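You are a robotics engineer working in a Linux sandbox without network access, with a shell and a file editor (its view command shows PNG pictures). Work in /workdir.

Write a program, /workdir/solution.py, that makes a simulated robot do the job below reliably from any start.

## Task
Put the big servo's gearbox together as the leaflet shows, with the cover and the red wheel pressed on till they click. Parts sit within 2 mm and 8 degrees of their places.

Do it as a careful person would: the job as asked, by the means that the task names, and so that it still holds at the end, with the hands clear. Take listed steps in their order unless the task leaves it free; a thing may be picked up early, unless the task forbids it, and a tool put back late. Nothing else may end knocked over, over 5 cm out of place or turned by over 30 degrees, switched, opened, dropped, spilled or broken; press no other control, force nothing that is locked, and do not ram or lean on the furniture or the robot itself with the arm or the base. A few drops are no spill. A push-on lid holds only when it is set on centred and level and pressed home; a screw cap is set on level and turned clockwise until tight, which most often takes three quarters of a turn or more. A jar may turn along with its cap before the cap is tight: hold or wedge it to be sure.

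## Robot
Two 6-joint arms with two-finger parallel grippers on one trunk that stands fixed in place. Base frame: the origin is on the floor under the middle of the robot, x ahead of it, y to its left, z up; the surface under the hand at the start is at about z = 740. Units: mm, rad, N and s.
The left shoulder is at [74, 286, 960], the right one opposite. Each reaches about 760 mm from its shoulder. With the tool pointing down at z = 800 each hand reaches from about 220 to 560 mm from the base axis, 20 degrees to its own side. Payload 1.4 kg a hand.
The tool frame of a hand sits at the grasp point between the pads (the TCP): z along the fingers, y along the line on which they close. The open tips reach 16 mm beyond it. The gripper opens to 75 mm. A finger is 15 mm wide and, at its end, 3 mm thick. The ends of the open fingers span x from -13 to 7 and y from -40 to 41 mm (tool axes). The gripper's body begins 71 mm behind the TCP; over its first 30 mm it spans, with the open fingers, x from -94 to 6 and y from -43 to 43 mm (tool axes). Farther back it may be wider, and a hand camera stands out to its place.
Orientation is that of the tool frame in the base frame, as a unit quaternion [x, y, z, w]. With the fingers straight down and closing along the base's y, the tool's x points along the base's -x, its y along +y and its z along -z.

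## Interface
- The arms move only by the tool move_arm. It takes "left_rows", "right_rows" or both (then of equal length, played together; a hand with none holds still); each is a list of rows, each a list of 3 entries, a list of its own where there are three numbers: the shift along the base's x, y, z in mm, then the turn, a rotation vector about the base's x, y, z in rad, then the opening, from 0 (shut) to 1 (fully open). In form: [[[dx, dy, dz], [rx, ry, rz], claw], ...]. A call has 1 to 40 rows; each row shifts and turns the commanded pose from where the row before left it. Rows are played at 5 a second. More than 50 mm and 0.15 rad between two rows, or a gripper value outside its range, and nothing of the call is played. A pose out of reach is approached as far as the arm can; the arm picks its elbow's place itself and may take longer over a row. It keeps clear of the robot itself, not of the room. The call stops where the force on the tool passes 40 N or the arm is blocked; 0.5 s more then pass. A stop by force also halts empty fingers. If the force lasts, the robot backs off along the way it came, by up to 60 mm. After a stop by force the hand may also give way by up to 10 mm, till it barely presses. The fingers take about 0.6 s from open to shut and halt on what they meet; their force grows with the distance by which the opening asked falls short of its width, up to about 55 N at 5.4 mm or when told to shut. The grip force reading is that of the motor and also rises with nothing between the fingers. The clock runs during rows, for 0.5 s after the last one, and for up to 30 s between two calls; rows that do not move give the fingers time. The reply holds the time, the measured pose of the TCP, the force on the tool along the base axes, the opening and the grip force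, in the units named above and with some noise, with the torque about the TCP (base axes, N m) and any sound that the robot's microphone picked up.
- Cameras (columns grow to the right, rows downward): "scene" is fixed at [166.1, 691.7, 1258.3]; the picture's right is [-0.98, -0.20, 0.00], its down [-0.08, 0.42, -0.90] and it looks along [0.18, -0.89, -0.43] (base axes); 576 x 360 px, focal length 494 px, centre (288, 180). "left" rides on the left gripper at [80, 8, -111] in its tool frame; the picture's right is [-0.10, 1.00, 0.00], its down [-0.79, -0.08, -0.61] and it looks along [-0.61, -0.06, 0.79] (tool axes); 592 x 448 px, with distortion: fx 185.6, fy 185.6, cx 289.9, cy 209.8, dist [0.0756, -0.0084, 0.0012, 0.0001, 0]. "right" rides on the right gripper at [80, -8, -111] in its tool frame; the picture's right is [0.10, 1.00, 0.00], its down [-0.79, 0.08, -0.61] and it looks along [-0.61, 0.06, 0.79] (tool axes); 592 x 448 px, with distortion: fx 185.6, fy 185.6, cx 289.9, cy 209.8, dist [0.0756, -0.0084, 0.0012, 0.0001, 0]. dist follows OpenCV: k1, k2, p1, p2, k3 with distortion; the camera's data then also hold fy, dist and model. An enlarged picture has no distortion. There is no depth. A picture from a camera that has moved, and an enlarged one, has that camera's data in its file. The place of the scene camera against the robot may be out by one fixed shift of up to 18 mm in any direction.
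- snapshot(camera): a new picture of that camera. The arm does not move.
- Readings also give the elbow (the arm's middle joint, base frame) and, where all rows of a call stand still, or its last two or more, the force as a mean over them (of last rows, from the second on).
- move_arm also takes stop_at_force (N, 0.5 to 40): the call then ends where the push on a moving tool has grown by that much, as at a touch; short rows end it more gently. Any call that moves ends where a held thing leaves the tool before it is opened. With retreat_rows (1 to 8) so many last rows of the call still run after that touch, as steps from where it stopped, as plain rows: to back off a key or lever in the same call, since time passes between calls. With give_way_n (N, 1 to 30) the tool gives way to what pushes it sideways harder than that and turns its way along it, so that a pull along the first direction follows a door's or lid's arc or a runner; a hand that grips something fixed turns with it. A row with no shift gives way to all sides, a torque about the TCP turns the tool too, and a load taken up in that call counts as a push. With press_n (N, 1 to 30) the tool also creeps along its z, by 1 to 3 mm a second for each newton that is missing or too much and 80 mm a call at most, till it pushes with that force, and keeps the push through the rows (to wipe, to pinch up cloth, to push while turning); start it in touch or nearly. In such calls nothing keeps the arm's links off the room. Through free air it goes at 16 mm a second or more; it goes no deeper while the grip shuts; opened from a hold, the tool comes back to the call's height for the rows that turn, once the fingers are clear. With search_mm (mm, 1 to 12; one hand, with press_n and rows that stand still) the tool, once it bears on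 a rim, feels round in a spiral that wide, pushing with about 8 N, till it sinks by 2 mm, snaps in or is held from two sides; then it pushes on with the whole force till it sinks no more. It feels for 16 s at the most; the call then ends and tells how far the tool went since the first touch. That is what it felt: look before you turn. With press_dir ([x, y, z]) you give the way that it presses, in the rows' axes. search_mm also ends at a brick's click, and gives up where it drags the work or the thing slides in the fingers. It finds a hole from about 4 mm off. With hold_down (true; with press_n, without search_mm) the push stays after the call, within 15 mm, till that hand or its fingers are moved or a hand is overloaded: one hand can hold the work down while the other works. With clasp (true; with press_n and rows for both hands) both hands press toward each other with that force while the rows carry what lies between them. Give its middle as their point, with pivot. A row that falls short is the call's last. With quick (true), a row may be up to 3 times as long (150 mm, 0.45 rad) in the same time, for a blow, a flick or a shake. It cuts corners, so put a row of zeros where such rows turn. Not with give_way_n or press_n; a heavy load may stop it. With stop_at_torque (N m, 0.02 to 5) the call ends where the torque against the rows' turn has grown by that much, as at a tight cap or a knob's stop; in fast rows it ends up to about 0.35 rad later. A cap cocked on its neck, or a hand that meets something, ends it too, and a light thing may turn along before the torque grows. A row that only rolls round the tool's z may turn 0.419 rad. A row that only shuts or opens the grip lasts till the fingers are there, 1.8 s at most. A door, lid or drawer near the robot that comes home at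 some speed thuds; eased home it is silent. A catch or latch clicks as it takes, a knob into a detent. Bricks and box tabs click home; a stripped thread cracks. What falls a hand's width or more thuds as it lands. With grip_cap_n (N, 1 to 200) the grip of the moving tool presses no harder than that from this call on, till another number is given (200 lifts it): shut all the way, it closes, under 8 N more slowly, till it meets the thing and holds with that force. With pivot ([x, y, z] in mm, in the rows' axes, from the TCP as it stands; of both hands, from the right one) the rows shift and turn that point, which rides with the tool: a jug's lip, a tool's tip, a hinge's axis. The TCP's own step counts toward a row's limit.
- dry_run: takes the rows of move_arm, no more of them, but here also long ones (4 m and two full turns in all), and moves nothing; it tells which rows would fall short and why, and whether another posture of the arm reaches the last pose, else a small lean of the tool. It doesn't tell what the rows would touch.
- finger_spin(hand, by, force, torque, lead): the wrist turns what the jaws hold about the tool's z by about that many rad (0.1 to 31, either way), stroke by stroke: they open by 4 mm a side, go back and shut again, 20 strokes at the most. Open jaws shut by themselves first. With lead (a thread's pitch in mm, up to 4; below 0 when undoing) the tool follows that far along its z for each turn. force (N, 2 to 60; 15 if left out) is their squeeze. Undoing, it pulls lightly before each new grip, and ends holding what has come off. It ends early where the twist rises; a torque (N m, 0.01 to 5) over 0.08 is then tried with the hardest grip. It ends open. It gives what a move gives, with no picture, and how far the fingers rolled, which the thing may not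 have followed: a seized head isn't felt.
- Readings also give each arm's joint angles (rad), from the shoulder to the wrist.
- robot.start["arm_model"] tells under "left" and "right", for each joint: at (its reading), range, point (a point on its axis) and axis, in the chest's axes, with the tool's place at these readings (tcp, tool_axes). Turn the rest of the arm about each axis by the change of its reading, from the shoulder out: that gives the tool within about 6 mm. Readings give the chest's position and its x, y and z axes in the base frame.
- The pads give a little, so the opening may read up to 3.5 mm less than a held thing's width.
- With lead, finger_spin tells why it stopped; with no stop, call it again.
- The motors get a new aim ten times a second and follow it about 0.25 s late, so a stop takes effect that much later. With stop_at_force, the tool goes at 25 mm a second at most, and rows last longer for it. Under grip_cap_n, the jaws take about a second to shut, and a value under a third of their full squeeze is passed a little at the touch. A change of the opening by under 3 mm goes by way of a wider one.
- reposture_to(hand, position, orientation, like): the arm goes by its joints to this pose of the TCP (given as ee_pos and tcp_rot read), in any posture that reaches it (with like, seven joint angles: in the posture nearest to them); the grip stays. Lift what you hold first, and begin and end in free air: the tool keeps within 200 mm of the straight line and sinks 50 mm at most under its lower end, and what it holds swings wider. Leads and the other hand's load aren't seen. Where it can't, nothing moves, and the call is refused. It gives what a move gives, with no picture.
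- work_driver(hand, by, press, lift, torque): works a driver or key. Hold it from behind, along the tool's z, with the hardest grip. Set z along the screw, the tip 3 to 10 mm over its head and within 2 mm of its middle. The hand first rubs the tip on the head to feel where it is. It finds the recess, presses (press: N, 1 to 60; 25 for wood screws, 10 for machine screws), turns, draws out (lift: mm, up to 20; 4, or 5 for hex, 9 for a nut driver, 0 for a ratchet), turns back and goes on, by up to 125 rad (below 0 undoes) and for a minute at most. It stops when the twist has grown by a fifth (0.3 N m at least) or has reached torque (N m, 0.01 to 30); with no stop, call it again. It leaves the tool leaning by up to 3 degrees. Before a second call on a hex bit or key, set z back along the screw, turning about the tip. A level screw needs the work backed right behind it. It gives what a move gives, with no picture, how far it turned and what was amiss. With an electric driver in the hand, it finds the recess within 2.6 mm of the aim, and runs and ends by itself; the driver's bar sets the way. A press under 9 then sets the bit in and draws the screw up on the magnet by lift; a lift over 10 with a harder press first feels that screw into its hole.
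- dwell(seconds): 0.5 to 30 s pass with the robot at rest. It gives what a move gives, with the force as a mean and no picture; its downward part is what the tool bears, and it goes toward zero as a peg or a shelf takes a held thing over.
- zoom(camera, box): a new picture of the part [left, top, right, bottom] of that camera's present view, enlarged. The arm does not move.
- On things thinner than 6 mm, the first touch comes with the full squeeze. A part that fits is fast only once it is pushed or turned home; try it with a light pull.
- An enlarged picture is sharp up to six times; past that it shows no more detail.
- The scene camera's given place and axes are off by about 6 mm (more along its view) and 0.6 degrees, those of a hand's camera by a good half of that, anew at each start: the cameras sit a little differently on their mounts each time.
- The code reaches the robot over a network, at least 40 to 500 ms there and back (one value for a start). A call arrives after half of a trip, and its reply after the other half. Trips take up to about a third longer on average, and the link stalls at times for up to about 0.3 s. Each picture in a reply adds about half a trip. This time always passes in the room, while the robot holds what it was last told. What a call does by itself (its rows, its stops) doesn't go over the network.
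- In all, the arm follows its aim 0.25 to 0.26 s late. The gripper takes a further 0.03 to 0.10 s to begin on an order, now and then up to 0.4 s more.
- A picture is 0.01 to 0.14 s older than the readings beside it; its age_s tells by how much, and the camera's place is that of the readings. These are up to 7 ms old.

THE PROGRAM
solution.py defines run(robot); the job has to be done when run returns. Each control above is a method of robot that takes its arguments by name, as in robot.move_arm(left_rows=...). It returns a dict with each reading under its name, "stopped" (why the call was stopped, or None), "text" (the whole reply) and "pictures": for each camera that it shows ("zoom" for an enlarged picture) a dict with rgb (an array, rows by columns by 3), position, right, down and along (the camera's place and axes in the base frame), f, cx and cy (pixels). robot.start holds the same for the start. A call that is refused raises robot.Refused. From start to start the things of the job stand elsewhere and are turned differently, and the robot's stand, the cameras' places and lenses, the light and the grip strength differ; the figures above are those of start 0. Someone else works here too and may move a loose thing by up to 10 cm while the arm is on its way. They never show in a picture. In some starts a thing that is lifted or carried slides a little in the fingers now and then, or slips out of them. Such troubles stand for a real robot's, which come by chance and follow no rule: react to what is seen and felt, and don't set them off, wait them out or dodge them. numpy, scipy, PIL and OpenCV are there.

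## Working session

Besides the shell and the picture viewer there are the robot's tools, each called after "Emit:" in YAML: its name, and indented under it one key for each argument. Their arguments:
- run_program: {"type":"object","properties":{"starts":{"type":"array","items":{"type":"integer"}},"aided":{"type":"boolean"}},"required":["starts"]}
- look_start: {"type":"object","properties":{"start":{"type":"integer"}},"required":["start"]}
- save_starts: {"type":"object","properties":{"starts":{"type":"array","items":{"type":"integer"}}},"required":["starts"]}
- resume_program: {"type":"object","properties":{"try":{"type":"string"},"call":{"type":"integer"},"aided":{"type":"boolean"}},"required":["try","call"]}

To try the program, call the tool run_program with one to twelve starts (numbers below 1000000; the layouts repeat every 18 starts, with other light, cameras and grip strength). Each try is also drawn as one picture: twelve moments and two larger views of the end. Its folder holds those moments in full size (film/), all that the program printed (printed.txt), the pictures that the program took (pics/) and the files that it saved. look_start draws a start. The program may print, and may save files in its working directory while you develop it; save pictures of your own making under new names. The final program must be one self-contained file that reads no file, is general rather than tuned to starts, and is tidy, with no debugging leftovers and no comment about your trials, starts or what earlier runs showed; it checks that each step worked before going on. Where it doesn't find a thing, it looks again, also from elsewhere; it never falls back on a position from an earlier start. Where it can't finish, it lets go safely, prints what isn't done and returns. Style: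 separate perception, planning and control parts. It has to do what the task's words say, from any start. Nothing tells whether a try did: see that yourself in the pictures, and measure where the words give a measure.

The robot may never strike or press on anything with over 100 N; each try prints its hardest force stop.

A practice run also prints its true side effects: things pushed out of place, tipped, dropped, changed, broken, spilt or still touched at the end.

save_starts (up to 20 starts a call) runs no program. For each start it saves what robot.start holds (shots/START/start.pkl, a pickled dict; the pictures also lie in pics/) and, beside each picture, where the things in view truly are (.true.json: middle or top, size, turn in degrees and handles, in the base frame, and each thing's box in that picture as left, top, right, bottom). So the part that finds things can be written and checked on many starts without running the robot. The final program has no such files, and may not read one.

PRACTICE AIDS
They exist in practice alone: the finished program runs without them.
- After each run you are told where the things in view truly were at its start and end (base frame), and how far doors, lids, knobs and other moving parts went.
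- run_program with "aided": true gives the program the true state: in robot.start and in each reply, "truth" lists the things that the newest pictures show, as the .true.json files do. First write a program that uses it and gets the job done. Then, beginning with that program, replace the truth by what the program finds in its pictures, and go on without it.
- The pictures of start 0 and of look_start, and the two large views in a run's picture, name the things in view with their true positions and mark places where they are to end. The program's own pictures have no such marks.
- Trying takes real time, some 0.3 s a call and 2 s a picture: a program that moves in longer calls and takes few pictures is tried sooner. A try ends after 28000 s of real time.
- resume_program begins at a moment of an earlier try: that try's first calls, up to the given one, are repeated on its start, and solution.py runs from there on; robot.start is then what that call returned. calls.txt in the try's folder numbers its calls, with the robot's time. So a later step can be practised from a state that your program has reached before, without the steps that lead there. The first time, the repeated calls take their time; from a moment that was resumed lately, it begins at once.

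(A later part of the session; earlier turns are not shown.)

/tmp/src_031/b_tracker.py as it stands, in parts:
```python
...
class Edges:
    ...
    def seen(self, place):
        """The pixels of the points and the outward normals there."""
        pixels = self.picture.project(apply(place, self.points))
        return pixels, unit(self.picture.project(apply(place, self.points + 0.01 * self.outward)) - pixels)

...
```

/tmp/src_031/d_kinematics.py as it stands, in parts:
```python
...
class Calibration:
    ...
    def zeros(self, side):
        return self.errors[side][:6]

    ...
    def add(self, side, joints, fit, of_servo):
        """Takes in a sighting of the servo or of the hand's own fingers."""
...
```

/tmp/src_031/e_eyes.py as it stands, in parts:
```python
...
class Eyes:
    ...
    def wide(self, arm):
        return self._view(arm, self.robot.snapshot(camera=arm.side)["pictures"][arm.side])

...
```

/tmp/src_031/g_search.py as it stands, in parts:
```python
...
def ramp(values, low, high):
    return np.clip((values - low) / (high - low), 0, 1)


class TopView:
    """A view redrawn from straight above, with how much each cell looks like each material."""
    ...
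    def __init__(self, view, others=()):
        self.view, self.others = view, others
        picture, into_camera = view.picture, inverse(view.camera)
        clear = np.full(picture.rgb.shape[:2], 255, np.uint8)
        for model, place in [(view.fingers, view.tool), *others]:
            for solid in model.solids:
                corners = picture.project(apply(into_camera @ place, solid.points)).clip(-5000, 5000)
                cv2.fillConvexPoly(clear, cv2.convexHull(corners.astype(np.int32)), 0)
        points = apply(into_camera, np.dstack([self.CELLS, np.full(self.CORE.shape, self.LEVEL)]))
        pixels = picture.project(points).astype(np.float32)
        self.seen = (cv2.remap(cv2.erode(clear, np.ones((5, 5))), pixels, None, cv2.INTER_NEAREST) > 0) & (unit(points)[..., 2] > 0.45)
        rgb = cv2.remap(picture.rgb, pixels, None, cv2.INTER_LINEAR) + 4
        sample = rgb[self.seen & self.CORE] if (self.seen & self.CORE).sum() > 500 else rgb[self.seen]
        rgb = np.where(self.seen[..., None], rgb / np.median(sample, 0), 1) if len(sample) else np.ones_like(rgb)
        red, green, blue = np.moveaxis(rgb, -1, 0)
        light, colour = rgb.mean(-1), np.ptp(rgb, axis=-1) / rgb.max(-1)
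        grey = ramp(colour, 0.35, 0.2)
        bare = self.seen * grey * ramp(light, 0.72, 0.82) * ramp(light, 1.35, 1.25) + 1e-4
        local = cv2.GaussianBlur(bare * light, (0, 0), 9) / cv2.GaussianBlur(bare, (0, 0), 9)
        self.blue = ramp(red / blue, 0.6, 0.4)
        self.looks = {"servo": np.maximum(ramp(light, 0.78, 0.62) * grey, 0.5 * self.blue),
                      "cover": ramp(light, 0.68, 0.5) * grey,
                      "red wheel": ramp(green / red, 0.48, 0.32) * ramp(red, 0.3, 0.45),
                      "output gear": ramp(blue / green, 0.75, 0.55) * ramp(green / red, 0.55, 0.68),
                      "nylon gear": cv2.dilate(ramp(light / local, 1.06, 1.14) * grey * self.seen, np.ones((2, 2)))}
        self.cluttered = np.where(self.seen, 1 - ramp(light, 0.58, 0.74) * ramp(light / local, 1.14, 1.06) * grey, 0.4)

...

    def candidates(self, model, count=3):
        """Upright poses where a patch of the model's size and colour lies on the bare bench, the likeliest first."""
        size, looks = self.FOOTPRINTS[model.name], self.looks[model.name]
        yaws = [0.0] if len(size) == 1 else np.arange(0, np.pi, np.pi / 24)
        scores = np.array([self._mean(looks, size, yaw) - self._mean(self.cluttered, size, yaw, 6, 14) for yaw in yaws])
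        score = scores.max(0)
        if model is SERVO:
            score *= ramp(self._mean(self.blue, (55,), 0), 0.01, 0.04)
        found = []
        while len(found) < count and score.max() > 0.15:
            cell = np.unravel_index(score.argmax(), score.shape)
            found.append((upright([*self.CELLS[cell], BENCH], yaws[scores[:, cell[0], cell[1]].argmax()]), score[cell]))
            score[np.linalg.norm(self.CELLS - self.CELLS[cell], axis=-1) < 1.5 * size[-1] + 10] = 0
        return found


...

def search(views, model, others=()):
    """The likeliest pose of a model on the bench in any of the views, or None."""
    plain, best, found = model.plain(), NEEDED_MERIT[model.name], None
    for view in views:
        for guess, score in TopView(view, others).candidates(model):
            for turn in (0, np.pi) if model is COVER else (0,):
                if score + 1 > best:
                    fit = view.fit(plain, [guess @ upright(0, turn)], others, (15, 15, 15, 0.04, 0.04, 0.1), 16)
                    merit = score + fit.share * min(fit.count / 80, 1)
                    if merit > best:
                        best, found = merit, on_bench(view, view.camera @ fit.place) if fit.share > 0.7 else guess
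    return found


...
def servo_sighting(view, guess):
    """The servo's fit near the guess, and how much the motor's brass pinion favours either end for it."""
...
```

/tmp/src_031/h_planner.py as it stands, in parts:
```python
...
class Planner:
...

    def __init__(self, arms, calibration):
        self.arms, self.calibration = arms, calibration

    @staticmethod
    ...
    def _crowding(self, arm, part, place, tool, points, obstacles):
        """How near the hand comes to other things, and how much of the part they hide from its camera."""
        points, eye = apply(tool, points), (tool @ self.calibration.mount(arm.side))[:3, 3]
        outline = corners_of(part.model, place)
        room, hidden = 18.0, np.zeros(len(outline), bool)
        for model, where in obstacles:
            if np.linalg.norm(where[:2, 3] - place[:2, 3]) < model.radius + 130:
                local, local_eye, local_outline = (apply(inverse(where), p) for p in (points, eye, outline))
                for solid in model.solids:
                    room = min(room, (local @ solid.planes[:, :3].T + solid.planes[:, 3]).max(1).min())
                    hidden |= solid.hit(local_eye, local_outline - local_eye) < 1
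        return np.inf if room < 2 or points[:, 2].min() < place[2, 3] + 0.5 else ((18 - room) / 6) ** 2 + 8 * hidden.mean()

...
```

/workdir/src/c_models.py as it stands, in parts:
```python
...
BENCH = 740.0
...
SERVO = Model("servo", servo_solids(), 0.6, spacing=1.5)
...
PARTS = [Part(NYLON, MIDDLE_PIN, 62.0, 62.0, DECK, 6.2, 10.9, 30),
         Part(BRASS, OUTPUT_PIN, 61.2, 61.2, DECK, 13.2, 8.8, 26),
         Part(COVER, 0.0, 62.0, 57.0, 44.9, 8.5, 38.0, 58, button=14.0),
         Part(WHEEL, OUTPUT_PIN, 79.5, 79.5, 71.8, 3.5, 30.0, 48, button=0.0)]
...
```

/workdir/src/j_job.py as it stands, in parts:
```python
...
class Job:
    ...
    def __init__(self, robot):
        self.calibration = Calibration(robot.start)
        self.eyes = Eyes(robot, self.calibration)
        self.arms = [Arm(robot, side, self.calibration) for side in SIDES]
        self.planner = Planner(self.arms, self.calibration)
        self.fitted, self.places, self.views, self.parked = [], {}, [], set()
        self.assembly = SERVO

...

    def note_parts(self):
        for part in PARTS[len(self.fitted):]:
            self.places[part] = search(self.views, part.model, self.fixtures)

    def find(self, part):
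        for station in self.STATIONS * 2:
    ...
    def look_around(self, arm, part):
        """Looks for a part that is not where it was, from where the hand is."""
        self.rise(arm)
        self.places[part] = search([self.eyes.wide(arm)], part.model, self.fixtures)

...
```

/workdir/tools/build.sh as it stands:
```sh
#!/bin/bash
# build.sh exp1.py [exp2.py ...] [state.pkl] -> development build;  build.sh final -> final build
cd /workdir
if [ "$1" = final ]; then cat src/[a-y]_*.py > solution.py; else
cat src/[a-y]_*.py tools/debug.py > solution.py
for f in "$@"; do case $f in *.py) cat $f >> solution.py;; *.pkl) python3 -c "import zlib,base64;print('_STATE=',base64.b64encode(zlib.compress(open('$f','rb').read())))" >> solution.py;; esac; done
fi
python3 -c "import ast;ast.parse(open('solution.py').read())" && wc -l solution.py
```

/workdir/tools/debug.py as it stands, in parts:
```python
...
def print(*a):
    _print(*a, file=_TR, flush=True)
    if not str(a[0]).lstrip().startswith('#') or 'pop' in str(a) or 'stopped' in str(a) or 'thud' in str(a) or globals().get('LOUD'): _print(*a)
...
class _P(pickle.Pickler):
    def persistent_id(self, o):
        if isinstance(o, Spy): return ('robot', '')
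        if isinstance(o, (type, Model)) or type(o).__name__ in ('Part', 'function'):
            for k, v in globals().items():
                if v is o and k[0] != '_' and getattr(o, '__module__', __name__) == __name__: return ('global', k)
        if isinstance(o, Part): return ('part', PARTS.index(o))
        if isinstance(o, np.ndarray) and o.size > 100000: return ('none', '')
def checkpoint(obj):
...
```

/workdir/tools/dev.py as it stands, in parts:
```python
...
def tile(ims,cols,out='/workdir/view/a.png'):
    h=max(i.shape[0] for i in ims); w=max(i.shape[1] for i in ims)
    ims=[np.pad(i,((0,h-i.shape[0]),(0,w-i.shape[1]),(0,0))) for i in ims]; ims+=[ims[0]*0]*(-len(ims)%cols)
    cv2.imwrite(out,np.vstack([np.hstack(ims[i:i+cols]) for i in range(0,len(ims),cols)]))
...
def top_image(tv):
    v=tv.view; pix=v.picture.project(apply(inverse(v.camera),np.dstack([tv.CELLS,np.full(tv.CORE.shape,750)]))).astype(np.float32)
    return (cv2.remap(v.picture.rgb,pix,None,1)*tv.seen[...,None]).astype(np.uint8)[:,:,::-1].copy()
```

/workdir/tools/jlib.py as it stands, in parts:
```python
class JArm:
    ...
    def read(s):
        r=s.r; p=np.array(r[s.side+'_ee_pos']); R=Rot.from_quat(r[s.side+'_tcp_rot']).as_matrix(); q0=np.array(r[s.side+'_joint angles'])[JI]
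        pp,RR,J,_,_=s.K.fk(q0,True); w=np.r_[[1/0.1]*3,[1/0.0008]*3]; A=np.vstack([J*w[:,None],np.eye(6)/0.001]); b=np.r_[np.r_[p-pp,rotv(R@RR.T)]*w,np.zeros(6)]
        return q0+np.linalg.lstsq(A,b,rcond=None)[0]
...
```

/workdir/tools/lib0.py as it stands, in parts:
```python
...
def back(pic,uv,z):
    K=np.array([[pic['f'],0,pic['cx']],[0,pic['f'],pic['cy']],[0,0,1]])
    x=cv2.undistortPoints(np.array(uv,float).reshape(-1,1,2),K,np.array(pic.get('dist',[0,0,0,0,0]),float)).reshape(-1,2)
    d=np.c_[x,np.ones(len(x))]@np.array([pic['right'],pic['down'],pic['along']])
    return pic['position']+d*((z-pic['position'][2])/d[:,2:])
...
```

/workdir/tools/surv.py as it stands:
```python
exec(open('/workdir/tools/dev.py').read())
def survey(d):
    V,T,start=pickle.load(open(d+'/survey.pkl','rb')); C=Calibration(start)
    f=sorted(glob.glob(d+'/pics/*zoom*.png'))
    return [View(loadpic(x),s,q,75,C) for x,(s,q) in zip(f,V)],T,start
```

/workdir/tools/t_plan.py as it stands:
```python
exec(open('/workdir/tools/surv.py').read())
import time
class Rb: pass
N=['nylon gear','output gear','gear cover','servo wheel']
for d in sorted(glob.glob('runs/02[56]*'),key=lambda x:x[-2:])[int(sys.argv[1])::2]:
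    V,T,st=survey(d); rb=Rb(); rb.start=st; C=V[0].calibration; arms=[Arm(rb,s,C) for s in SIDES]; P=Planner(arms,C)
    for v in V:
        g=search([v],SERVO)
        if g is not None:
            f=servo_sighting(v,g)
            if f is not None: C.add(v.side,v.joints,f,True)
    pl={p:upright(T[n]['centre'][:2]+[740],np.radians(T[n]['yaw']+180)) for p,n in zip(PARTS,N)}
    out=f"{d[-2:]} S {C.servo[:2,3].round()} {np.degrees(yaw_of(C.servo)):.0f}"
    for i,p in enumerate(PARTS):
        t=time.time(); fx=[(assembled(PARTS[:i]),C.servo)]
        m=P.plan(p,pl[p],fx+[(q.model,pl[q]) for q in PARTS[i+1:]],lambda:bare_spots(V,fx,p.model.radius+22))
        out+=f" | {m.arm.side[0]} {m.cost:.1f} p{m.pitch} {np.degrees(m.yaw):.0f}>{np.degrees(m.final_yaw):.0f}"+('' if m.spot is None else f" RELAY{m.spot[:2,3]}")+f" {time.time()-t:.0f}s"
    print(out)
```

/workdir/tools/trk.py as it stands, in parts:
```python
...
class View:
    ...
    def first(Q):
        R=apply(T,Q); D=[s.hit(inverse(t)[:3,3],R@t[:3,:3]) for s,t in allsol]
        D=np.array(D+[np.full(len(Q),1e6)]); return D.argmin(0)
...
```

View /workdir/view/a.png

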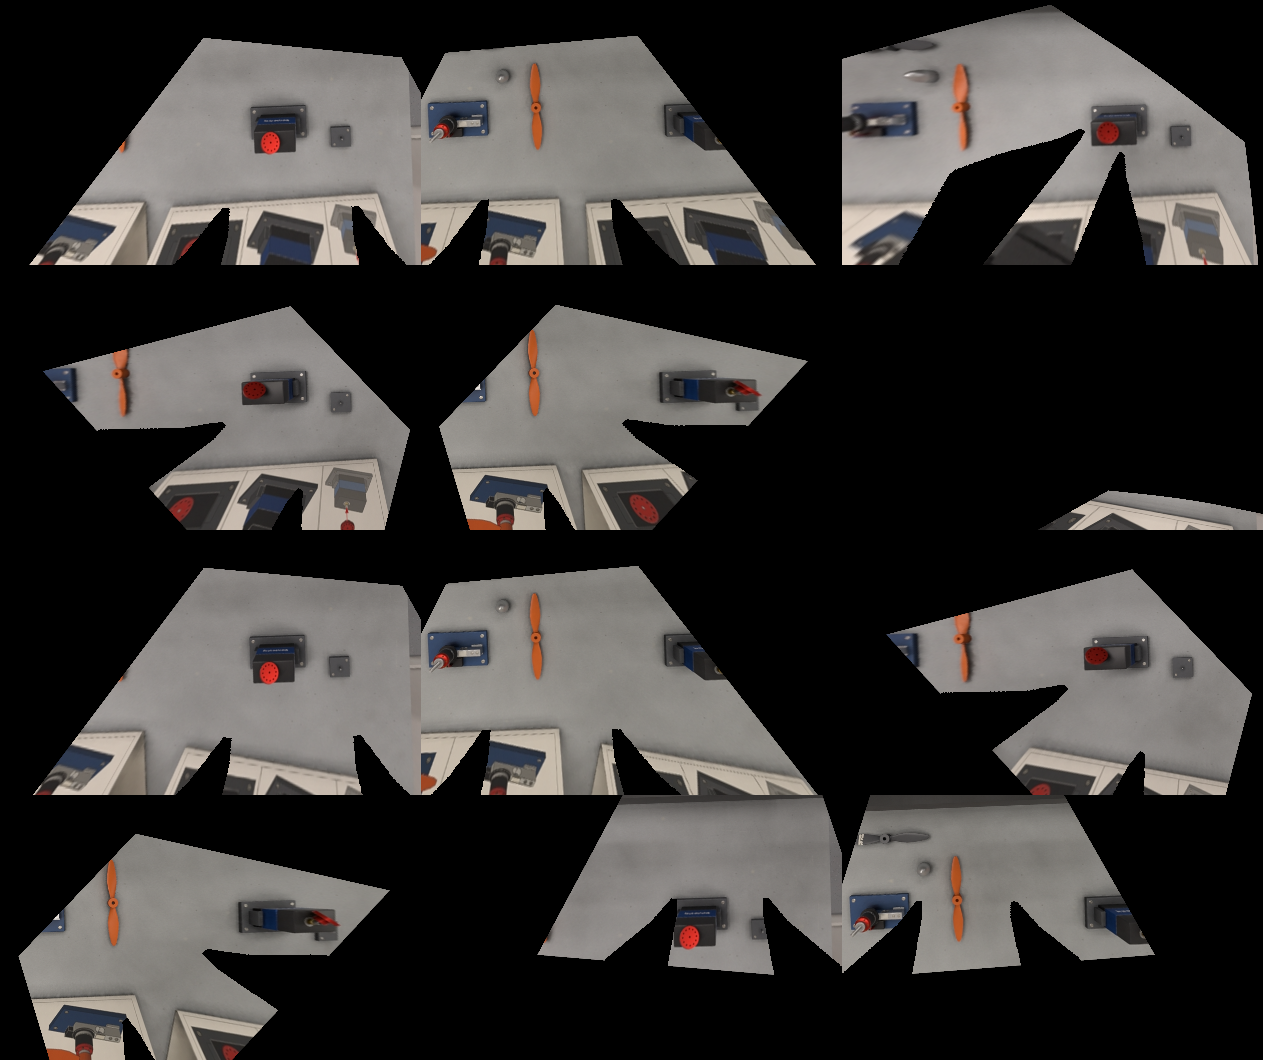

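```bash
cd /workdir && cat > /tmp/a.py <<'E'
exec(open('/workdir/tools/surv.py').read())
ims=[]
for d in sorted(glob.glob('runs/02[56]*'),key=lambda x:x[-2:]):
    V,T,st=survey(d)
    for v in V:
        tv=TopView(v); im=top_image(tv); rgb=im[:,:,::-1].astype(np.float32)+4
        rgb=cv2.GaussianBlur(rgb,(0,0),0.7); rgb/=np.median(rgb[tv.seen&tv.CORE],0)
        light=rgb.mean(-1); warm=rgb[...,0]/rgb[...,2]
        ims.append(cv2.resize(np.dstack([ramp(light,1.0,1.3),ramp(warm,1.0,1.15),ramp(warm,1.0,1.15)*ramp(light,0.9,1.2)])*255*tv.seen[...,None],None,fx=.55,fy=.55).astype(np.uint8))
tile(ims,6)
E
python3 /tmp/a.py
```

```text
(no output)
```

View /workdir/view/a.png

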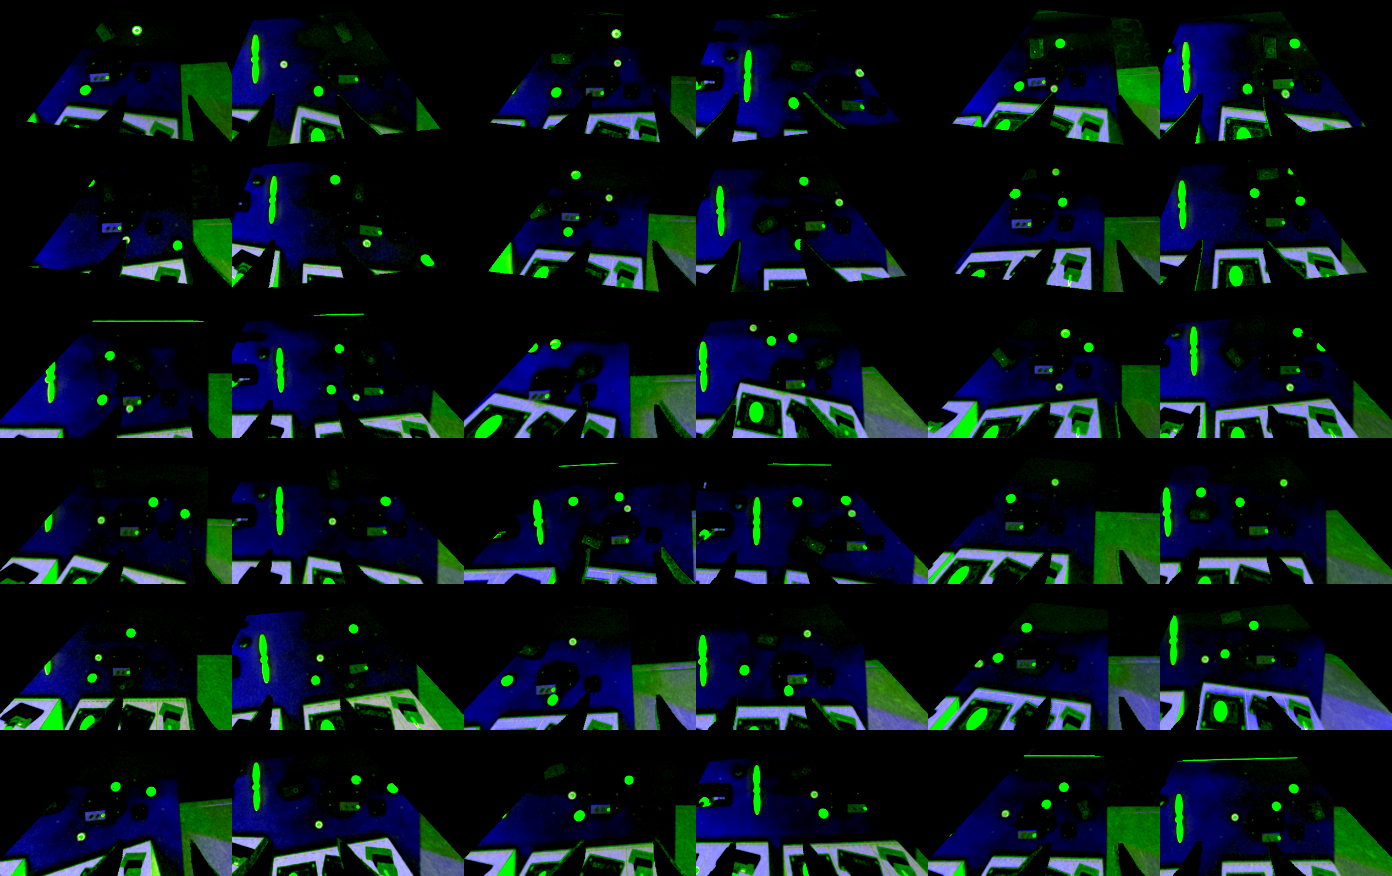

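```bash
cd /workdir && python3 - <<'E'
def sub(f,a,b):
    s=open(f).read(); assert s.count(a)==1,(f,a,s.count(a)); open(f,'w').write(s.replace(a,b))
sub('src/g_search.py','''        self.cluttered = np.where(''','''        self.paper = self.seen & (cv2.blur(red / blue, (2, 2)) > 1.05) & (light > 1.08) & (colour < 0.25)
        self.cluttered = np.where(''')
sub('src/g_search.py','''    def candidates(self, model, count=3):
        """Upright poses where a patch of the model's size and colour lies on the bare bench, the likeliest first."""
''','''    def leaflets(self):
        """The cells that are under or behind a large sheet of paper."""
        paper = cv2.morphologyEx(self.paper.astype(np.uint8), cv2.MORPH_OPEN, np.ones((3, 3)))
        sheets = np.zeros_like(paper)
        for contour in cv2.findContours(paper, cv2.RETR_EXTERNAL, cv2.CHAIN_APPROX_SIMPLE)[0]:
            if cv2.minEnclosingCircle(contour)[1] * self.STEP > 25:
                cv2.fillConvexPoly(sheets, cv2.convexHull(contour), 1)
        return np.maximum.accumulate(cv2.morphologyEx(sheets, cv2.MORPH_CLOSE, np.ones((1, 75))), 0) > 0

    def candidates(self, model, allowed=True, count=3):
        """Upright poses where a patch of the model's size and colour lies on the bare bench, the likeliest first."""
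''')
sub('src/g_search.py','''        score = scores.max(0)
''','''        score = scores.max(0) * allowed
''')
sub('src/g_search.py','''def search(views, model, others=()):
    """The likeliest pose of a model on the bench in any of the views, or None."""
''','''class Bench:
    """Knows how far each cell of the bench is from the leaflets, whose printed parts are not to be reached for."""

    LEAN = 0.45

    def __init__(self):
        self.covered = np.zeros(TopView.CORE.shape, bool)
        self.distance = np.full(TopView.CORE.shape, np.inf)

    def note(self, views, others):
        for view in views:
            self.covered |= TopView(view, others).leaflets()
        outside, inside = (cv2.distanceTransform(mask.astype(np.uint8), cv2.DIST_L2, 5) for mask in (~self.covered, self.covered))
        self.distance = (outside - inside) * TopView.STEP

    @property
    def free(self):
        return self.distance > 8

    def room(self, points):
        """How far the points stay in front of the leaflets, which lean back."""
        cells = np.clip(((points[:, :2] - TopView.CELLS[0, 0]) / TopView.STEP).astype(int), 0, np.array(self.distance.shape) - 1)
        return (self.distance[cells[:, 0], cells[:, 1]] + self.LEAN * (points[:, 2] - BENCH)).min()


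def search(views, model, others=(), allowed=True):
    """The likeliest pose of a model on the allowed cells of the bench in any of the views, or None."""
''')
sub('src/g_search.py','.candidates(model):','.candidates(model, allowed):')
sub('src/h_planner.py','''    def __init__(self, arms, calibration):
        self.arms, self.calibration = arms, calibration
''','''    def __init__(self, arms, calibration, bench):
        self.arms, self.calibration, self.bench = arms, calibration, bench
''')
sub('src/h_planner.py','room, hidden = 18.0, np.zeros','room, hidden = np.clip(self.bench.room(points), 4, 18), np.zeros')
sub('src/j_job.py','''        self.planner = Planner(self.arms, self.calibration)
''','''        self.bench = Bench()
        self.planner = Planner(self.arms, self.calibration, self.bench)
''')
sub('src/j_job.py','''    def note_parts(self):
        for part in PARTS[len(self.fitted):]:
            self.places[part] = search(self.views, part.model, self.fixtures)
''','''    def note_parts(self):
        self.bench.note(self.views, self.fixtures)
        for part in PARTS[len(self.fitted):]:
            self.places[part] = search(self.views, part.model, self.fixtures, self.bench.free)
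''')
sub('src/j_job.py','search([self.eyes.wide(arm)], part.model, self.fixtures)','search([self.eyes.wide(arm)], part.model, self.fixtures, self.bench.free)')
sub('tools/debug.py','o.size > 100000','o.size > 200000')
sub('tools/t_plan.py','P=Planner(arms,C)','B=Bench(); P=Planner(arms,C,B)')
sub('tools/t_plan.py','    pl={p:','    B.note(V,[(SERVO,C.servo)])\n    pl={p:')
E
cat > /tmp/a.py <<'E'
exec(open('/workdir/tools/surv.py').read())
ims=[]
N=['nylon gear','output gear','gear cover','servo wheel']
for d in sorted(glob.glob('runs/02[56]*'),key=lambda x:x[-2:]):
    V,T,st=survey(d); C=V[0].calibration
    for v in V:
        g=search([v],SERVO)
        if g is not None:
            f=servo_sighting(v,g)
            if f is not None: C.add(v.side,v.joints,f,True)
    B=Bench(); B.note(V,[(SERVO,C.servo)])
    a,b=[top_image(TopView(v)) for v in V]; im=np.where(a.any(-1,keepdims=True),a,b)
    im[B.covered,1]//=2
    ims.append(cv2.resize(im,None,fx=.75,fy=.75))
    print(d[-2:],[round(float(B.room(np.array([T[n]['centre'][:2]+[740]])))) for n in N],end='; ')
tile(ims,4)
E
python3 /tmp/a.py
```

```text
18 [161, 327, 302, 72]; 19 [186, 298, 210, 78]; 20 [56, 61, 214, 232]; 21 [80, 42, 268, 304]; 22 [228, 310, 160, 82]; 23 [282, 170, 274, 204]; 24 [100, 315, 270, 179]; 25 [193, 185, 126, 159]; 26 [52, 254, 190, 194]; 27 [146, 210, 305, 258]; 28 [247, 294, 121, 265]; 29 [282, 212, 174, 248]; 30 [171, 94, 70, 268]; 31 [254, 52, 240, 128]; 32 [89, 119, 261, 244]; 33 [72, 209, 199, 166]; 34 [170, 216, 262, 102]; 35 [170, 216, 206, 282]; 
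```

View /workdir/view/a.png

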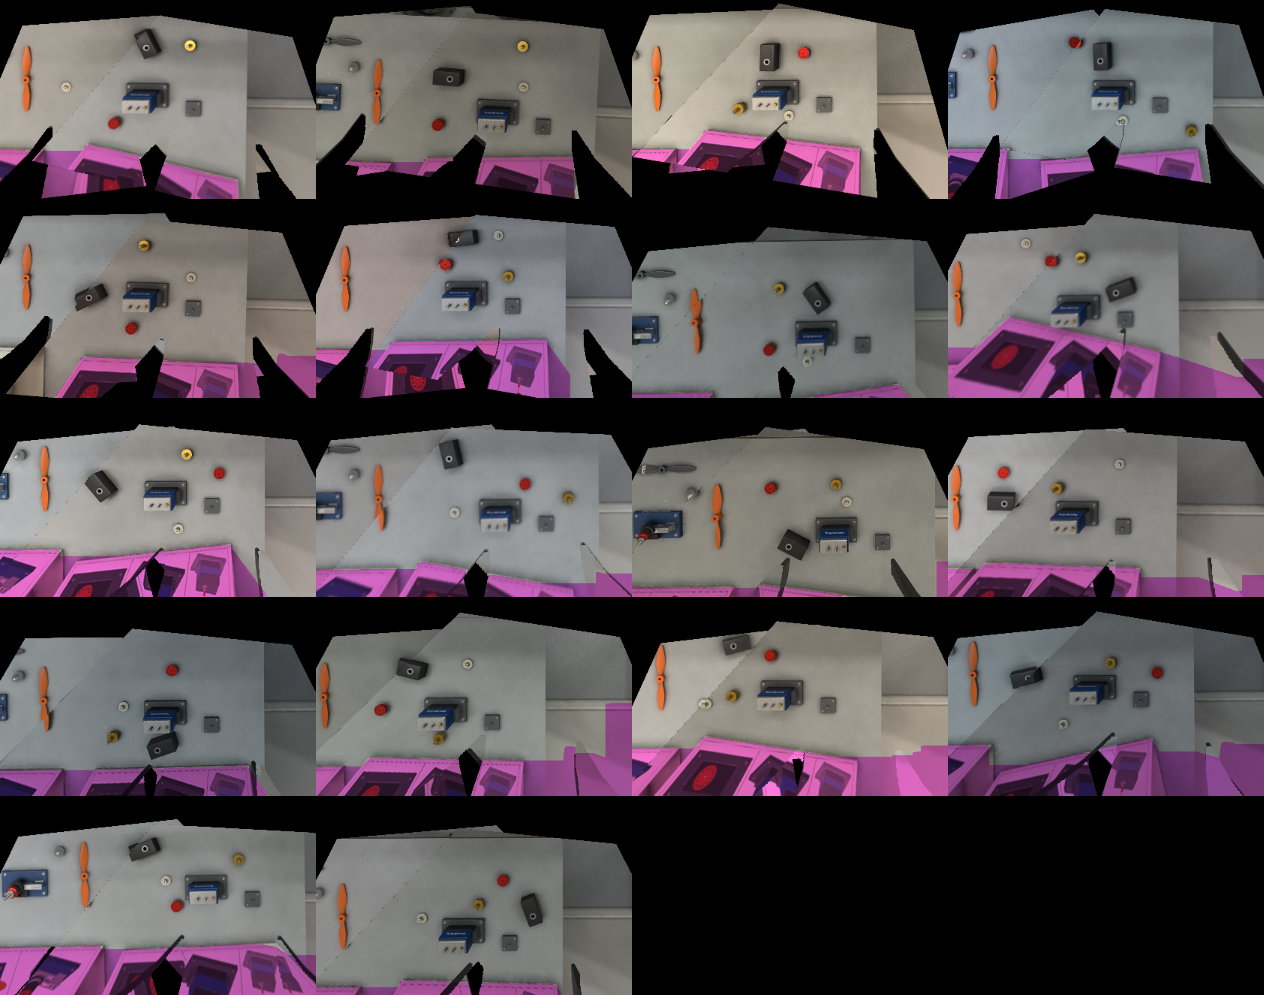

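```bash
cd /workdir && (python3 tools/t_plan.py 0 > /tmp/q0.txt 2>&1 & python3 tools/t_plan.py 1 > /tmp/q1.txt 2>&1; wait); diff <(cat /tmp/p0.txt /tmp/p1.txt | sort | sed 's/ [0-9]s//g') <(cat /tmp/q0.txt /tmp/q1.txt | sort| sed 's/ [0-9]s//g') | grep '^>'; tools/build.sh
```

```text
> 18 S [387. -32.] 89 | r 0.0 p0.0 10>40 | r 0.0 p0.0 64>38 | l 1.1 p-0.12 28>269 | r 0.0 p0.0 45>38
> 20 S [379. -37.] 90 | r 0.7 p-0.12 78>40 | r 0.1 p0.0 65>38 | l 0.7 p-0.12 357>270 | r 0.0 p0.0 58>38
> 21 S [380.  18.] 90 | l 0.3 p-0.12 -32>-40 | l 0.2 p0.0 -69>-42 | l 0.5 p0.0 2>270 | l 0.0 p0.0 -64>-42
> 26 S [387.  18.] 90 | l 0.6 p-0.12 -70>-40 | l 0.1 p0.0 -45>-42 | r 9.7 p0.0 40>360 RELAY[264. -28.] | l 0.1 p0.0 -27>-62
1729 solution.py
```

Emit:
run_program:
  starts: [40,41,43,45,47,50,51,54,55,60,64,71]

```text
start 40: the program ran to its end; ended at 428 s after 236 calls; force stops 0; side effects: none; picture: runs/038_start40/film.png
truly, at the start (base frame, mm): nylon gear middle [336.0, 87.0, 746.0], turned -97.0 degrees; output gear middle [251.0, -38.0, 753.0], turned 142.0 degrees; gear cover middle [392.0, -179.0, 751.0], turned 117.0 degrees; servo wheel middle [475.0, -69.0, 745.0], turned -54.0 degrees; new propeller middle [345.0, -350.0, 746.0], turned 0.0 degrees; spinner nut middle [280.0, -415.0, 755.0], turned -90.0 degrees; leaflet middle [660.0, 7.0, 873.0], turned -91.0 degrees; cracked propeller middle [215.0, -490.0, 746.0], turned -90.0 degrees
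truly, at the end (base frame, mm): nylon gear middle [385.0, -21.0, 798.0], turned -113.0 degrees; output gear middle [385.0, -40.0, 806.0], turned 132.0 degrees; gear cover middle [385.0, -30.0, 797.0], turned -90.0 degrees; servo wheel middle [385.0, -40.0, 818.0], turned -60.0 degrees; spinner nut middle [280.0, -415.0, 755.0], turned -90.0 degrees; new propeller middle [345.0, -350.0, 746.0], turned 0.0 degrees; cracked propeller middle [215.0, -490.0, 746.0], turned -90.0 degrees; scrap tray middle [335.0, -695.0, 752.0], turned -90.0 degrees; leaflet middle [634.0, -520.0, 873.0], turned -90.0 degrees
The gearbox is together.

start 41: the program ran to its end; ended at 476 s after 295 calls; force stops 0; side effects: none; picture: runs/038_start41/film.png
truly, at the start (base frame, mm): nylon gear middle [227.0, 57.0, 746.0], turned 66.0 degrees; output gear middle [337.0, 84.0, 753.0], turned -85.0 degrees; gear cover middle [234.0, -36.0, 751.0], turned -83.0 degrees; servo wheel middle [305.0, -82.0, 745.0], turned 106.0 degrees; new propeller middle [345.0, -350.0, 746.0], turned 0.0 degrees; leaflet middle [610.0, -20.0, 873.0], turned -89.0 degrees; spinner nut middle [280.0, -415.0, 755.0], turned -90.0 degrees; cracked propeller middle [215.0, -490.0, 746.0], turned -90.0 degrees
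truly, at the end (base frame, mm): nylon gear middle [385.0, -21.0, 798.0], turned 39.0 degrees; output gear middle [385.0, -40.0, 806.0], turned -99.0 degrees; gear cover middle [225.0, -31.0, 759.0], turned -90.0 degrees; servo wheel middle [305.0, -82.0, 745.0], turned 106.0 degrees; spinner nut middle [280.0, -415.0, 755.0], turned -90.0 degrees; new propeller middle [345.0, -350.0, 746.0], turned 0.0 degrees; cracked propeller middle [215.0, -490.0, 746.0], turned -90.0 degrees; scrap tray middle [335.0, -695.0, 752.0], turned -90.0 degrees; leaflet middle [634.0, -520.0, 873.0], turned -90.0 degrees
the fingers have missed the cover
the cover is not where it was
Stopped: the cover is not found. Not fitted: cover, red wheel.

start 43: the program ran to its end; ended at 347 s after 225 calls; force stops 0; side effects: none; picture: runs/038_start43/film.png
truly, at the start (base frame, mm): nylon gear middle [260.0, -214.0, 746.0], turned 84.0 degrees; output gear middle [300.0, -70.0, 753.0], turned 146.0 degrees; gear cover middle [384.0, 38.0, 751.0], turned -71.0 degrees; servo wheel middle [308.0, -148.0, 745.0], turned 162.0 degrees; new propeller middle [395.0, -400.0, 746.0], turned 0.0 degrees; spinner nut middle [330.0, -465.0, 755.0], turned -90.0 degrees; leaflet middle [602.0, -86.0, 873.0], turned -104.0 degrees; cracked propeller middle [265.0, -540.0, 746.0], turned -90.0 degrees
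truly, at the end (base frame, mm): nylon gear middle [435.0, -71.0, 798.0], turned 74.0 degrees; output gear middle [435.0, -90.0, 806.0], turned 133.0 degrees; gear cover middle [435.0, -80.0, 797.0], turned -90.0 degrees; servo wheel middle [435.0, -90.0, 818.0], turned 150.0 degrees; spinner nut middle [330.0, -465.0, 755.0], turned -90.0 degrees; cracked propeller middle [265.0, -540.0, 746.0], turned -90.0 degrees; new propeller middle [395.0, -400.0, 746.0], turned 0.0 degrees; scrap tray middle [385.0, -745.0, 752.0], turned -90.0 degrees
The gearbox is together.

start 45: the program ran to its end; ended at 412 s after 240 calls; force stops 0; side effects: none; picture: runs/038_start45/film.png
truly, at the start (base frame, mm): nylon gear middle [438.0, -53.0, 746.0], turned 140.0 degrees; output gear middle [398.0, 255.0, 753.0], turned 56.0 degrees; gear cover middle [276.0, -56.0, 751.0], turned 13.0 degrees; servo wheel middle [359.0, 139.0, 745.0], turned 8.0 degrees; new propeller middle [395.0, -250.0, 746.0], turned 0.0 degrees; spinner nut middle [330.0, -315.0, 755.0], turned -90.0 degrees; cracked propeller middle [265.0, -390.0, 746.0], turned -90.0 degrees
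truly, at the end (base frame, mm): nylon gear middle [435.0, 80.0, 798.0], turned 152.0 degrees; output gear middle [435.0, 60.0, 806.0], turned 30.0 degrees; gear cover middle [435.0, 70.0, 797.0], turned -90.0 degrees; servo wheel middle [435.0, 60.0, 818.0], turned -1.0 degrees; cracked propeller middle [265.0, -390.0, 746.0], turned -90.0 degrees; spinner nut middle [330.0, -315.0, 755.0], turned -90.0 degrees; new propeller middle [395.0, -250.0, 746.0], turned 0.0 degrees; scrap tray middle [385.0, -595.0, 752.0], turned -90.0 degrees
The gearbox is together.

start 47: the program ran to its end; ended at 426 s after 242 calls; force stops 0; side effects: none; picture: runs/038_start47/film.png
truly, at the start (base frame, mm): nylon gear middle [301.0, 34.0, 746.0], turned 161.0 degrees; output gear middle [365.0, -131.0, 753.0], turned 135.0 degrees; gear cover middle [399.0, -275.0, 751.0], turned 89.0 degrees; servo wheel middle [324.0, -272.0, 745.0], turned 118.0 degrees; new propeller middle [395.0, -400.0, 746.0], turned 0.0 degrees; spinner nut middle [330.0, -465.0, 755.0], turned -90.0 degrees; cracked propeller middle [265.0, -540.0, 746.0], turned -90.0 degrees; leaflet middle [673.0, -121.0, 873.0], turned -92.0 degrees
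truly, at the end (base frame, mm): nylon gear middle [435.0, -71.0, 798.0], turned 95.0 degrees; output gear middle [435.0, -90.0, 806.0], turned 143.0 degrees; gear cover middle [435.0, -80.0, 797.0], turned -90.0 degrees; servo wheel middle [435.0, -90.0, 818.0], turned 120.0 degrees; spinner nut middle [330.0, -465.0, 755.0], turned -90.0 degrees; new propeller middle [395.0, -400.0, 746.0], turned 0.0 degrees; cracked propeller middle [265.0, -540.0, 746.0], turned -90.0 degrees; scrap tray middle [385.0, -745.0, 752.0], turned -90.0 degrees
the output gear is not where it was
The gearbox is together.

start 50: the program ran to its end; ended at 512 s after 309 calls; force stops 0; side effects: none; picture: runs/038_start50/film.png
truly, at the start (base frame, mm): nylon gear middle [417.0, -235.0, 746.0], turned 67.0 degrees; output gear middle [392.0, -162.0, 753.0], turned 38.0 degrees; gear cover middle [253.0, -147.0, 751.0], turned -76.0 degrees; servo wheel middle [283.0, -59.0, 745.0], turned 134.0 degrees; new propeller middle [345.0, -350.0, 746.0], turned 0.0 degrees; spinner nut middle [280.0, -415.0, 755.0], turned -90.0 degrees; cracked propeller middle [215.0, -490.0, 746.0], turned -90.0 degrees; leaflet middle [632.0, -47.0, 873.0], turned -99.0 degrees
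truly, at the end (base frame, mm): nylon gear middle [385.0, -21.0, 798.0], turned 117.0 degrees; output gear middle [385.0, -40.0, 806.0], turned 52.0 degrees; gear cover middle [385.0, -30.0, 797.0], turned -90.0 degrees; servo wheel middle [283.0, -59.0, 745.0], turned 134.0 degrees; spinner nut middle [280.0, -415.0, 755.0], turned -90.0 degrees; cracked propeller middle [215.0, -490.0, 746.0], turned -90.0 degrees; new propeller middle [345.0, -350.0, 746.0], turned 0.0 degrees; scrap tray middle [335.0, -695.0, 752.0], turned -90.0 degrees; leaflet middle [634.0, -520.0, 873.0], turned -90.0 degrees
the red wheel is not where it was
the red wheel is not where it was
the red wheel is not where it was
the red wheel is not where it was
the red wheel is not where it was
the red wheel is not where it was
the red wheel is not where it was
the red wheel is not where it was
the red wheel is not where it was
the red wheel is not where it was
Stopped: the red wheel could not be fitted. Not fitted: red wheel.

start 51: the program ran to its end; ended at 457 s after 277 calls; force stops 0; side effects: none; picture: runs/038_start51/film.png
truly, at the start (base frame, mm): nylon gear middle [485.0, -117.0, 746.0], turned 80.0 degrees; output gear middle [317.0, 16.0, 753.0], turned 39.0 degrees; gear cover middle [353.0, -211.0, 751.0], turned 102.0 degrees; servo wheel middle [346.0, 141.0, 745.0], turned 170.0 degrees; new propeller middle [345.0, -350.0, 746.0], turned 0.0 degrees; spinner nut middle [280.0, -415.0, 755.0], turned -90.0 degrees; cracked propeller middle [215.0, -490.0, 746.0], turned -90.0 degrees; leaflet middle [661.0, -60.0, 873.0], turned -78.0 degrees
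truly, at the end (base frame, mm): nylon gear middle [385.0, -21.0, 798.0], turned -168.0 degrees; output gear middle [385.0, -40.0, 806.0], turned 19.0 degrees; gear cover middle [385.0, -30.0, 797.0], turned -90.0 degrees; servo wheel middle [385.0, -40.0, 818.0], turned 150.0 degrees; spinner nut middle [280.0, -415.0, 755.0], turned -90.0 degrees; new propeller middle [345.0, -350.0, 746.0], turned 0.0 degrees; cracked propeller middle [215.0, -490.0, 746.0], turned -90.0 degrees; scrap tray middle [335.0, -695.0, 752.0], turned -90.0 degrees; leaflet middle [634.0, -520.0, 873.0], turned -90.0 degrees
the nylon gear is not where it was
The gearbox is together.

start 54: the program ran to its end; ended at 447 s after 266 calls; force stops 0; side effects: none; picture: runs/038_start54/film.png
truly, at the start (base frame, mm): nylon gear middle [366.0, -244.0, 746.0], turned -35.0 degrees; output gear middle [247.0, 86.0, 753.0], turned -68.0 degrees; gear cover middle [244.0, -28.0, 751.0], turned 28.0 degrees; servo wheel middle [459.0, -116.0, 745.0], turned -132.0 degrees; new propeller middle [345.0, -350.0, 746.0], turned 0.0 degrees; spinner nut middle [280.0, -415.0, 755.0], turned -90.0 degrees; cracked propeller middle [215.0, -490.0, 746.0], turned -90.0 degrees; leaflet middle [659.0, -6.0, 873.0], turned -103.0 degrees
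truly, at the end (base frame, mm): nylon gear middle [385.0, -21.0, 798.0], turned -2.0 degrees; output gear middle [385.0, -40.0, 806.0], turned -93.0 degrees; gear cover middle [207.0, 21.0, 751.0], turned 15.0 degrees; servo wheel middle [459.0, -116.0, 745.0], turned -132.0 degrees; spinner nut middle [280.0, -415.0, 755.0], turned -90.0 degrees; new propeller middle [345.0, -350.0, 746.0], turned 0.0 degrees; cracked propeller middle [215.0, -490.0, 746.0], turned -90.0 degrees; scrap tray middle [335.0, -695.0, 752.0], turned -90.0 degrees; leaflet middle [634.0, -520.0, 873.0], turned -90.0 degrees
   #195 stopped: stopped in row 10 (left hand): the held thing left the tool; the commanded pose is now the measured one
the cover is not seen in the hand
the cover is not where it was
Stopped: the cover is not found. Not fitted: cover, red wheel.

start 55: the program ran to its end; ended at 455 s after 265 calls; force stops 0; side effects: none; picture: runs/038_start55/film.png
truly, at the start (base frame, mm): nylon gear middle [364.0, 137.0, 746.0], turned -130.0 degrees; output gear middle [253.0, 131.0, 753.0], turned -154.0 degrees; gear cover middle [343.0, -61.0, 751.0], turned 88.0 degrees; servo wheel middle [475.0, -87.0, 745.0], turned 116.0 degrees; new propeller middle [395.0, -250.0, 746.0], turned 0.0 degrees; spinner nut middle [330.0, -315.0, 755.0], turned -90.0 degrees; cracked propeller middle [265.0, -390.0, 746.0], turned -90.0 degrees; leaflet middle [654.0, 98.0, 873.0], turned -87.0 degrees
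truly, at the end (base frame, mm): nylon gear middle [435.0, 79.0, 798.0], turned -113.0 degrees; output gear middle [435.0, 60.0, 806.0], turned -150.0 degrees; gear cover middle [435.0, 70.0, 797.0], turned -90.0 degrees; servo wheel middle [435.0, 60.0, 818.0], turned 120.0 degrees; cracked propeller middle [265.0, -390.0, 746.0], turned -90.0 degrees; spinner nut middle [330.0, -315.0, 755.0], turned -90.0 degrees; new propeller middle [395.0, -250.0, 746.0], turned 0.0 degrees; scrap tray middle [385.0, -595.0, 752.0], turned -90.0 degrees; leaflet middle [684.0, -420.0, 873.0], turned -90.0 degrees
the nylon gear is not where it was
The gearbox is together.

start 60: the program ran to its end; ended at 371 s after 207 calls; force stops 0; side effects: none; picture: runs/038_start60/film.png
truly, at the start (base frame, mm): nylon gear middle [561.0, 45.0, 746.0], turned 130.0 degrees; output gear middle [359.0, -26.0, 753.0], turned -62.0 degrees; gear cover middle [385.0, 76.0, 751.0], turned 34.0 degrees; servo wheel middle [523.0, -55.0, 745.0], turned 70.0 degrees; new propeller middle [445.0, -250.0, 746.0], turned 0.0 degrees; spinner nut middle [380.0, -315.0, 755.0], turned -90.0 degrees; cracked propeller middle [315.0, -390.0, 746.0], turned -90.0 degrees
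truly, at the end (base frame, mm): nylon gear middle [614.0, -11.0, 746.0], turned 131.0 degrees; output gear middle [359.0, -26.0, 753.0], turned -62.0 degrees; gear cover middle [385.0, 76.0, 751.0], turned 34.0 degrees; servo wheel middle [523.0, -55.0, 745.0], turned 70.0 degrees; cracked propeller middle [315.0, -390.0, 746.0], turned -90.0 degrees; spinner nut middle [380.0, -315.0, 755.0], turned -90.0 degrees; new propeller middle [445.0, -250.0, 746.0], turned 0.0 degrees; scrap tray middle [435.0, -595.0, 752.0], turned -90.0 degrees
the nylon gear is not where it was
the nylon gear does not go into its seat
the right arm cannot reach [618.  -7. 776.]
Stopped: no hand can take the nylon gear where it lies. Not fitted: nylon gear, output gear, cover, red wheel.

start 64: the program ran to its end; ended at 455 s after 284 calls; force stops 0; side effects: none; picture: runs/038_start64/film.png
truly, at the start (base frame, mm): nylon gear middle [410.0, 149.0, 746.0], turned -168.0 degrees; output gear middle [359.0, 121.0, 753.0], turned 119.0 degrees; gear cover middle [517.0, 9.0, 751.0], turned -118.0 degrees; servo wheel middle [367.0, -54.0, 745.0], turned -90.0 degrees; new propeller middle [445.0, -200.0, 746.0], turned 0.0 degrees; spinner nut middle [380.0, -265.0, 755.0], turned -90.0 degrees; cracked propeller middle [315.0, -340.0, 746.0], turned -90.0 degrees
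truly, at the end (base frame, mm): nylon gear middle [485.0, 129.0, 798.0], turned -168.0 degrees; output gear middle [485.0, 110.0, 806.0], turned 109.0 degrees; gear cover middle [485.0, 120.0, 797.0], turned -91.0 degrees; servo wheel middle [485.0, 110.0, 818.0], turned -60.0 degrees; cracked propeller middle [315.0, -340.0, 746.0], turned -90.0 degrees; spinner nut middle [380.0, -265.0, 755.0], turned -90.0 degrees; scrap tray middle [435.0, -545.0, 752.0], turned -90.0 degrees; new propeller middle [445.0, -200.0, 746.0], turned 0.0 degrees; plywood rib middle [480.0, -709.0, 763.0], turned -90.0 degrees
the output gear is not where it was
The gearbox is together.

start 71: the program ran to its end; ended at 380 s after 265 calls; force stops 0; side effects: none; picture: runs/038_start71/film.png
truly, at the start (base frame, mm): nylon gear middle [452.0, -143.0, 746.0], turned -71.0 degrees; output gear middle [412.0, 13.0, 753.0], turned 61.0 degrees; gear cover middle [424.0, 156.0, 751.0], turned 20.0 degrees; servo wheel middle [347.0, 79.0, 745.0], turned 65.0 degrees; new propeller middle [445.0, -350.0, 746.0], turned 0.0 degrees; spinner nut middle [380.0, -415.0, 755.0], turned -90.0 degrees; leaflet middle [721.0, 11.0, 873.0], turned -92.0 degrees; cracked propeller middle [315.0, -490.0, 746.0], turned -90.0 degrees
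truly, at the end (base frame, mm): nylon gear middle [485.0, -21.0, 798.0], turned -58.0 degrees; output gear middle [485.0, -40.0, 806.0], turned 54.0 degrees; gear cover middle [485.0, -30.0, 797.0], turned -90.0 degrees; servo wheel middle [485.0, -40.0, 818.0], turned 30.0 degrees; cracked propeller middle [315.0, -490.0, 746.0], turned -90.0 degrees; spinner nut middle [380.0, -415.0, 755.0], turned -90.0 degrees; new propeller middle [445.0, -350.0, 746.0], turned 0.0 degrees; scrap tray middle [435.0, -695.0, 752.0], turned -90.0 degrees
The gearbox is together.
```

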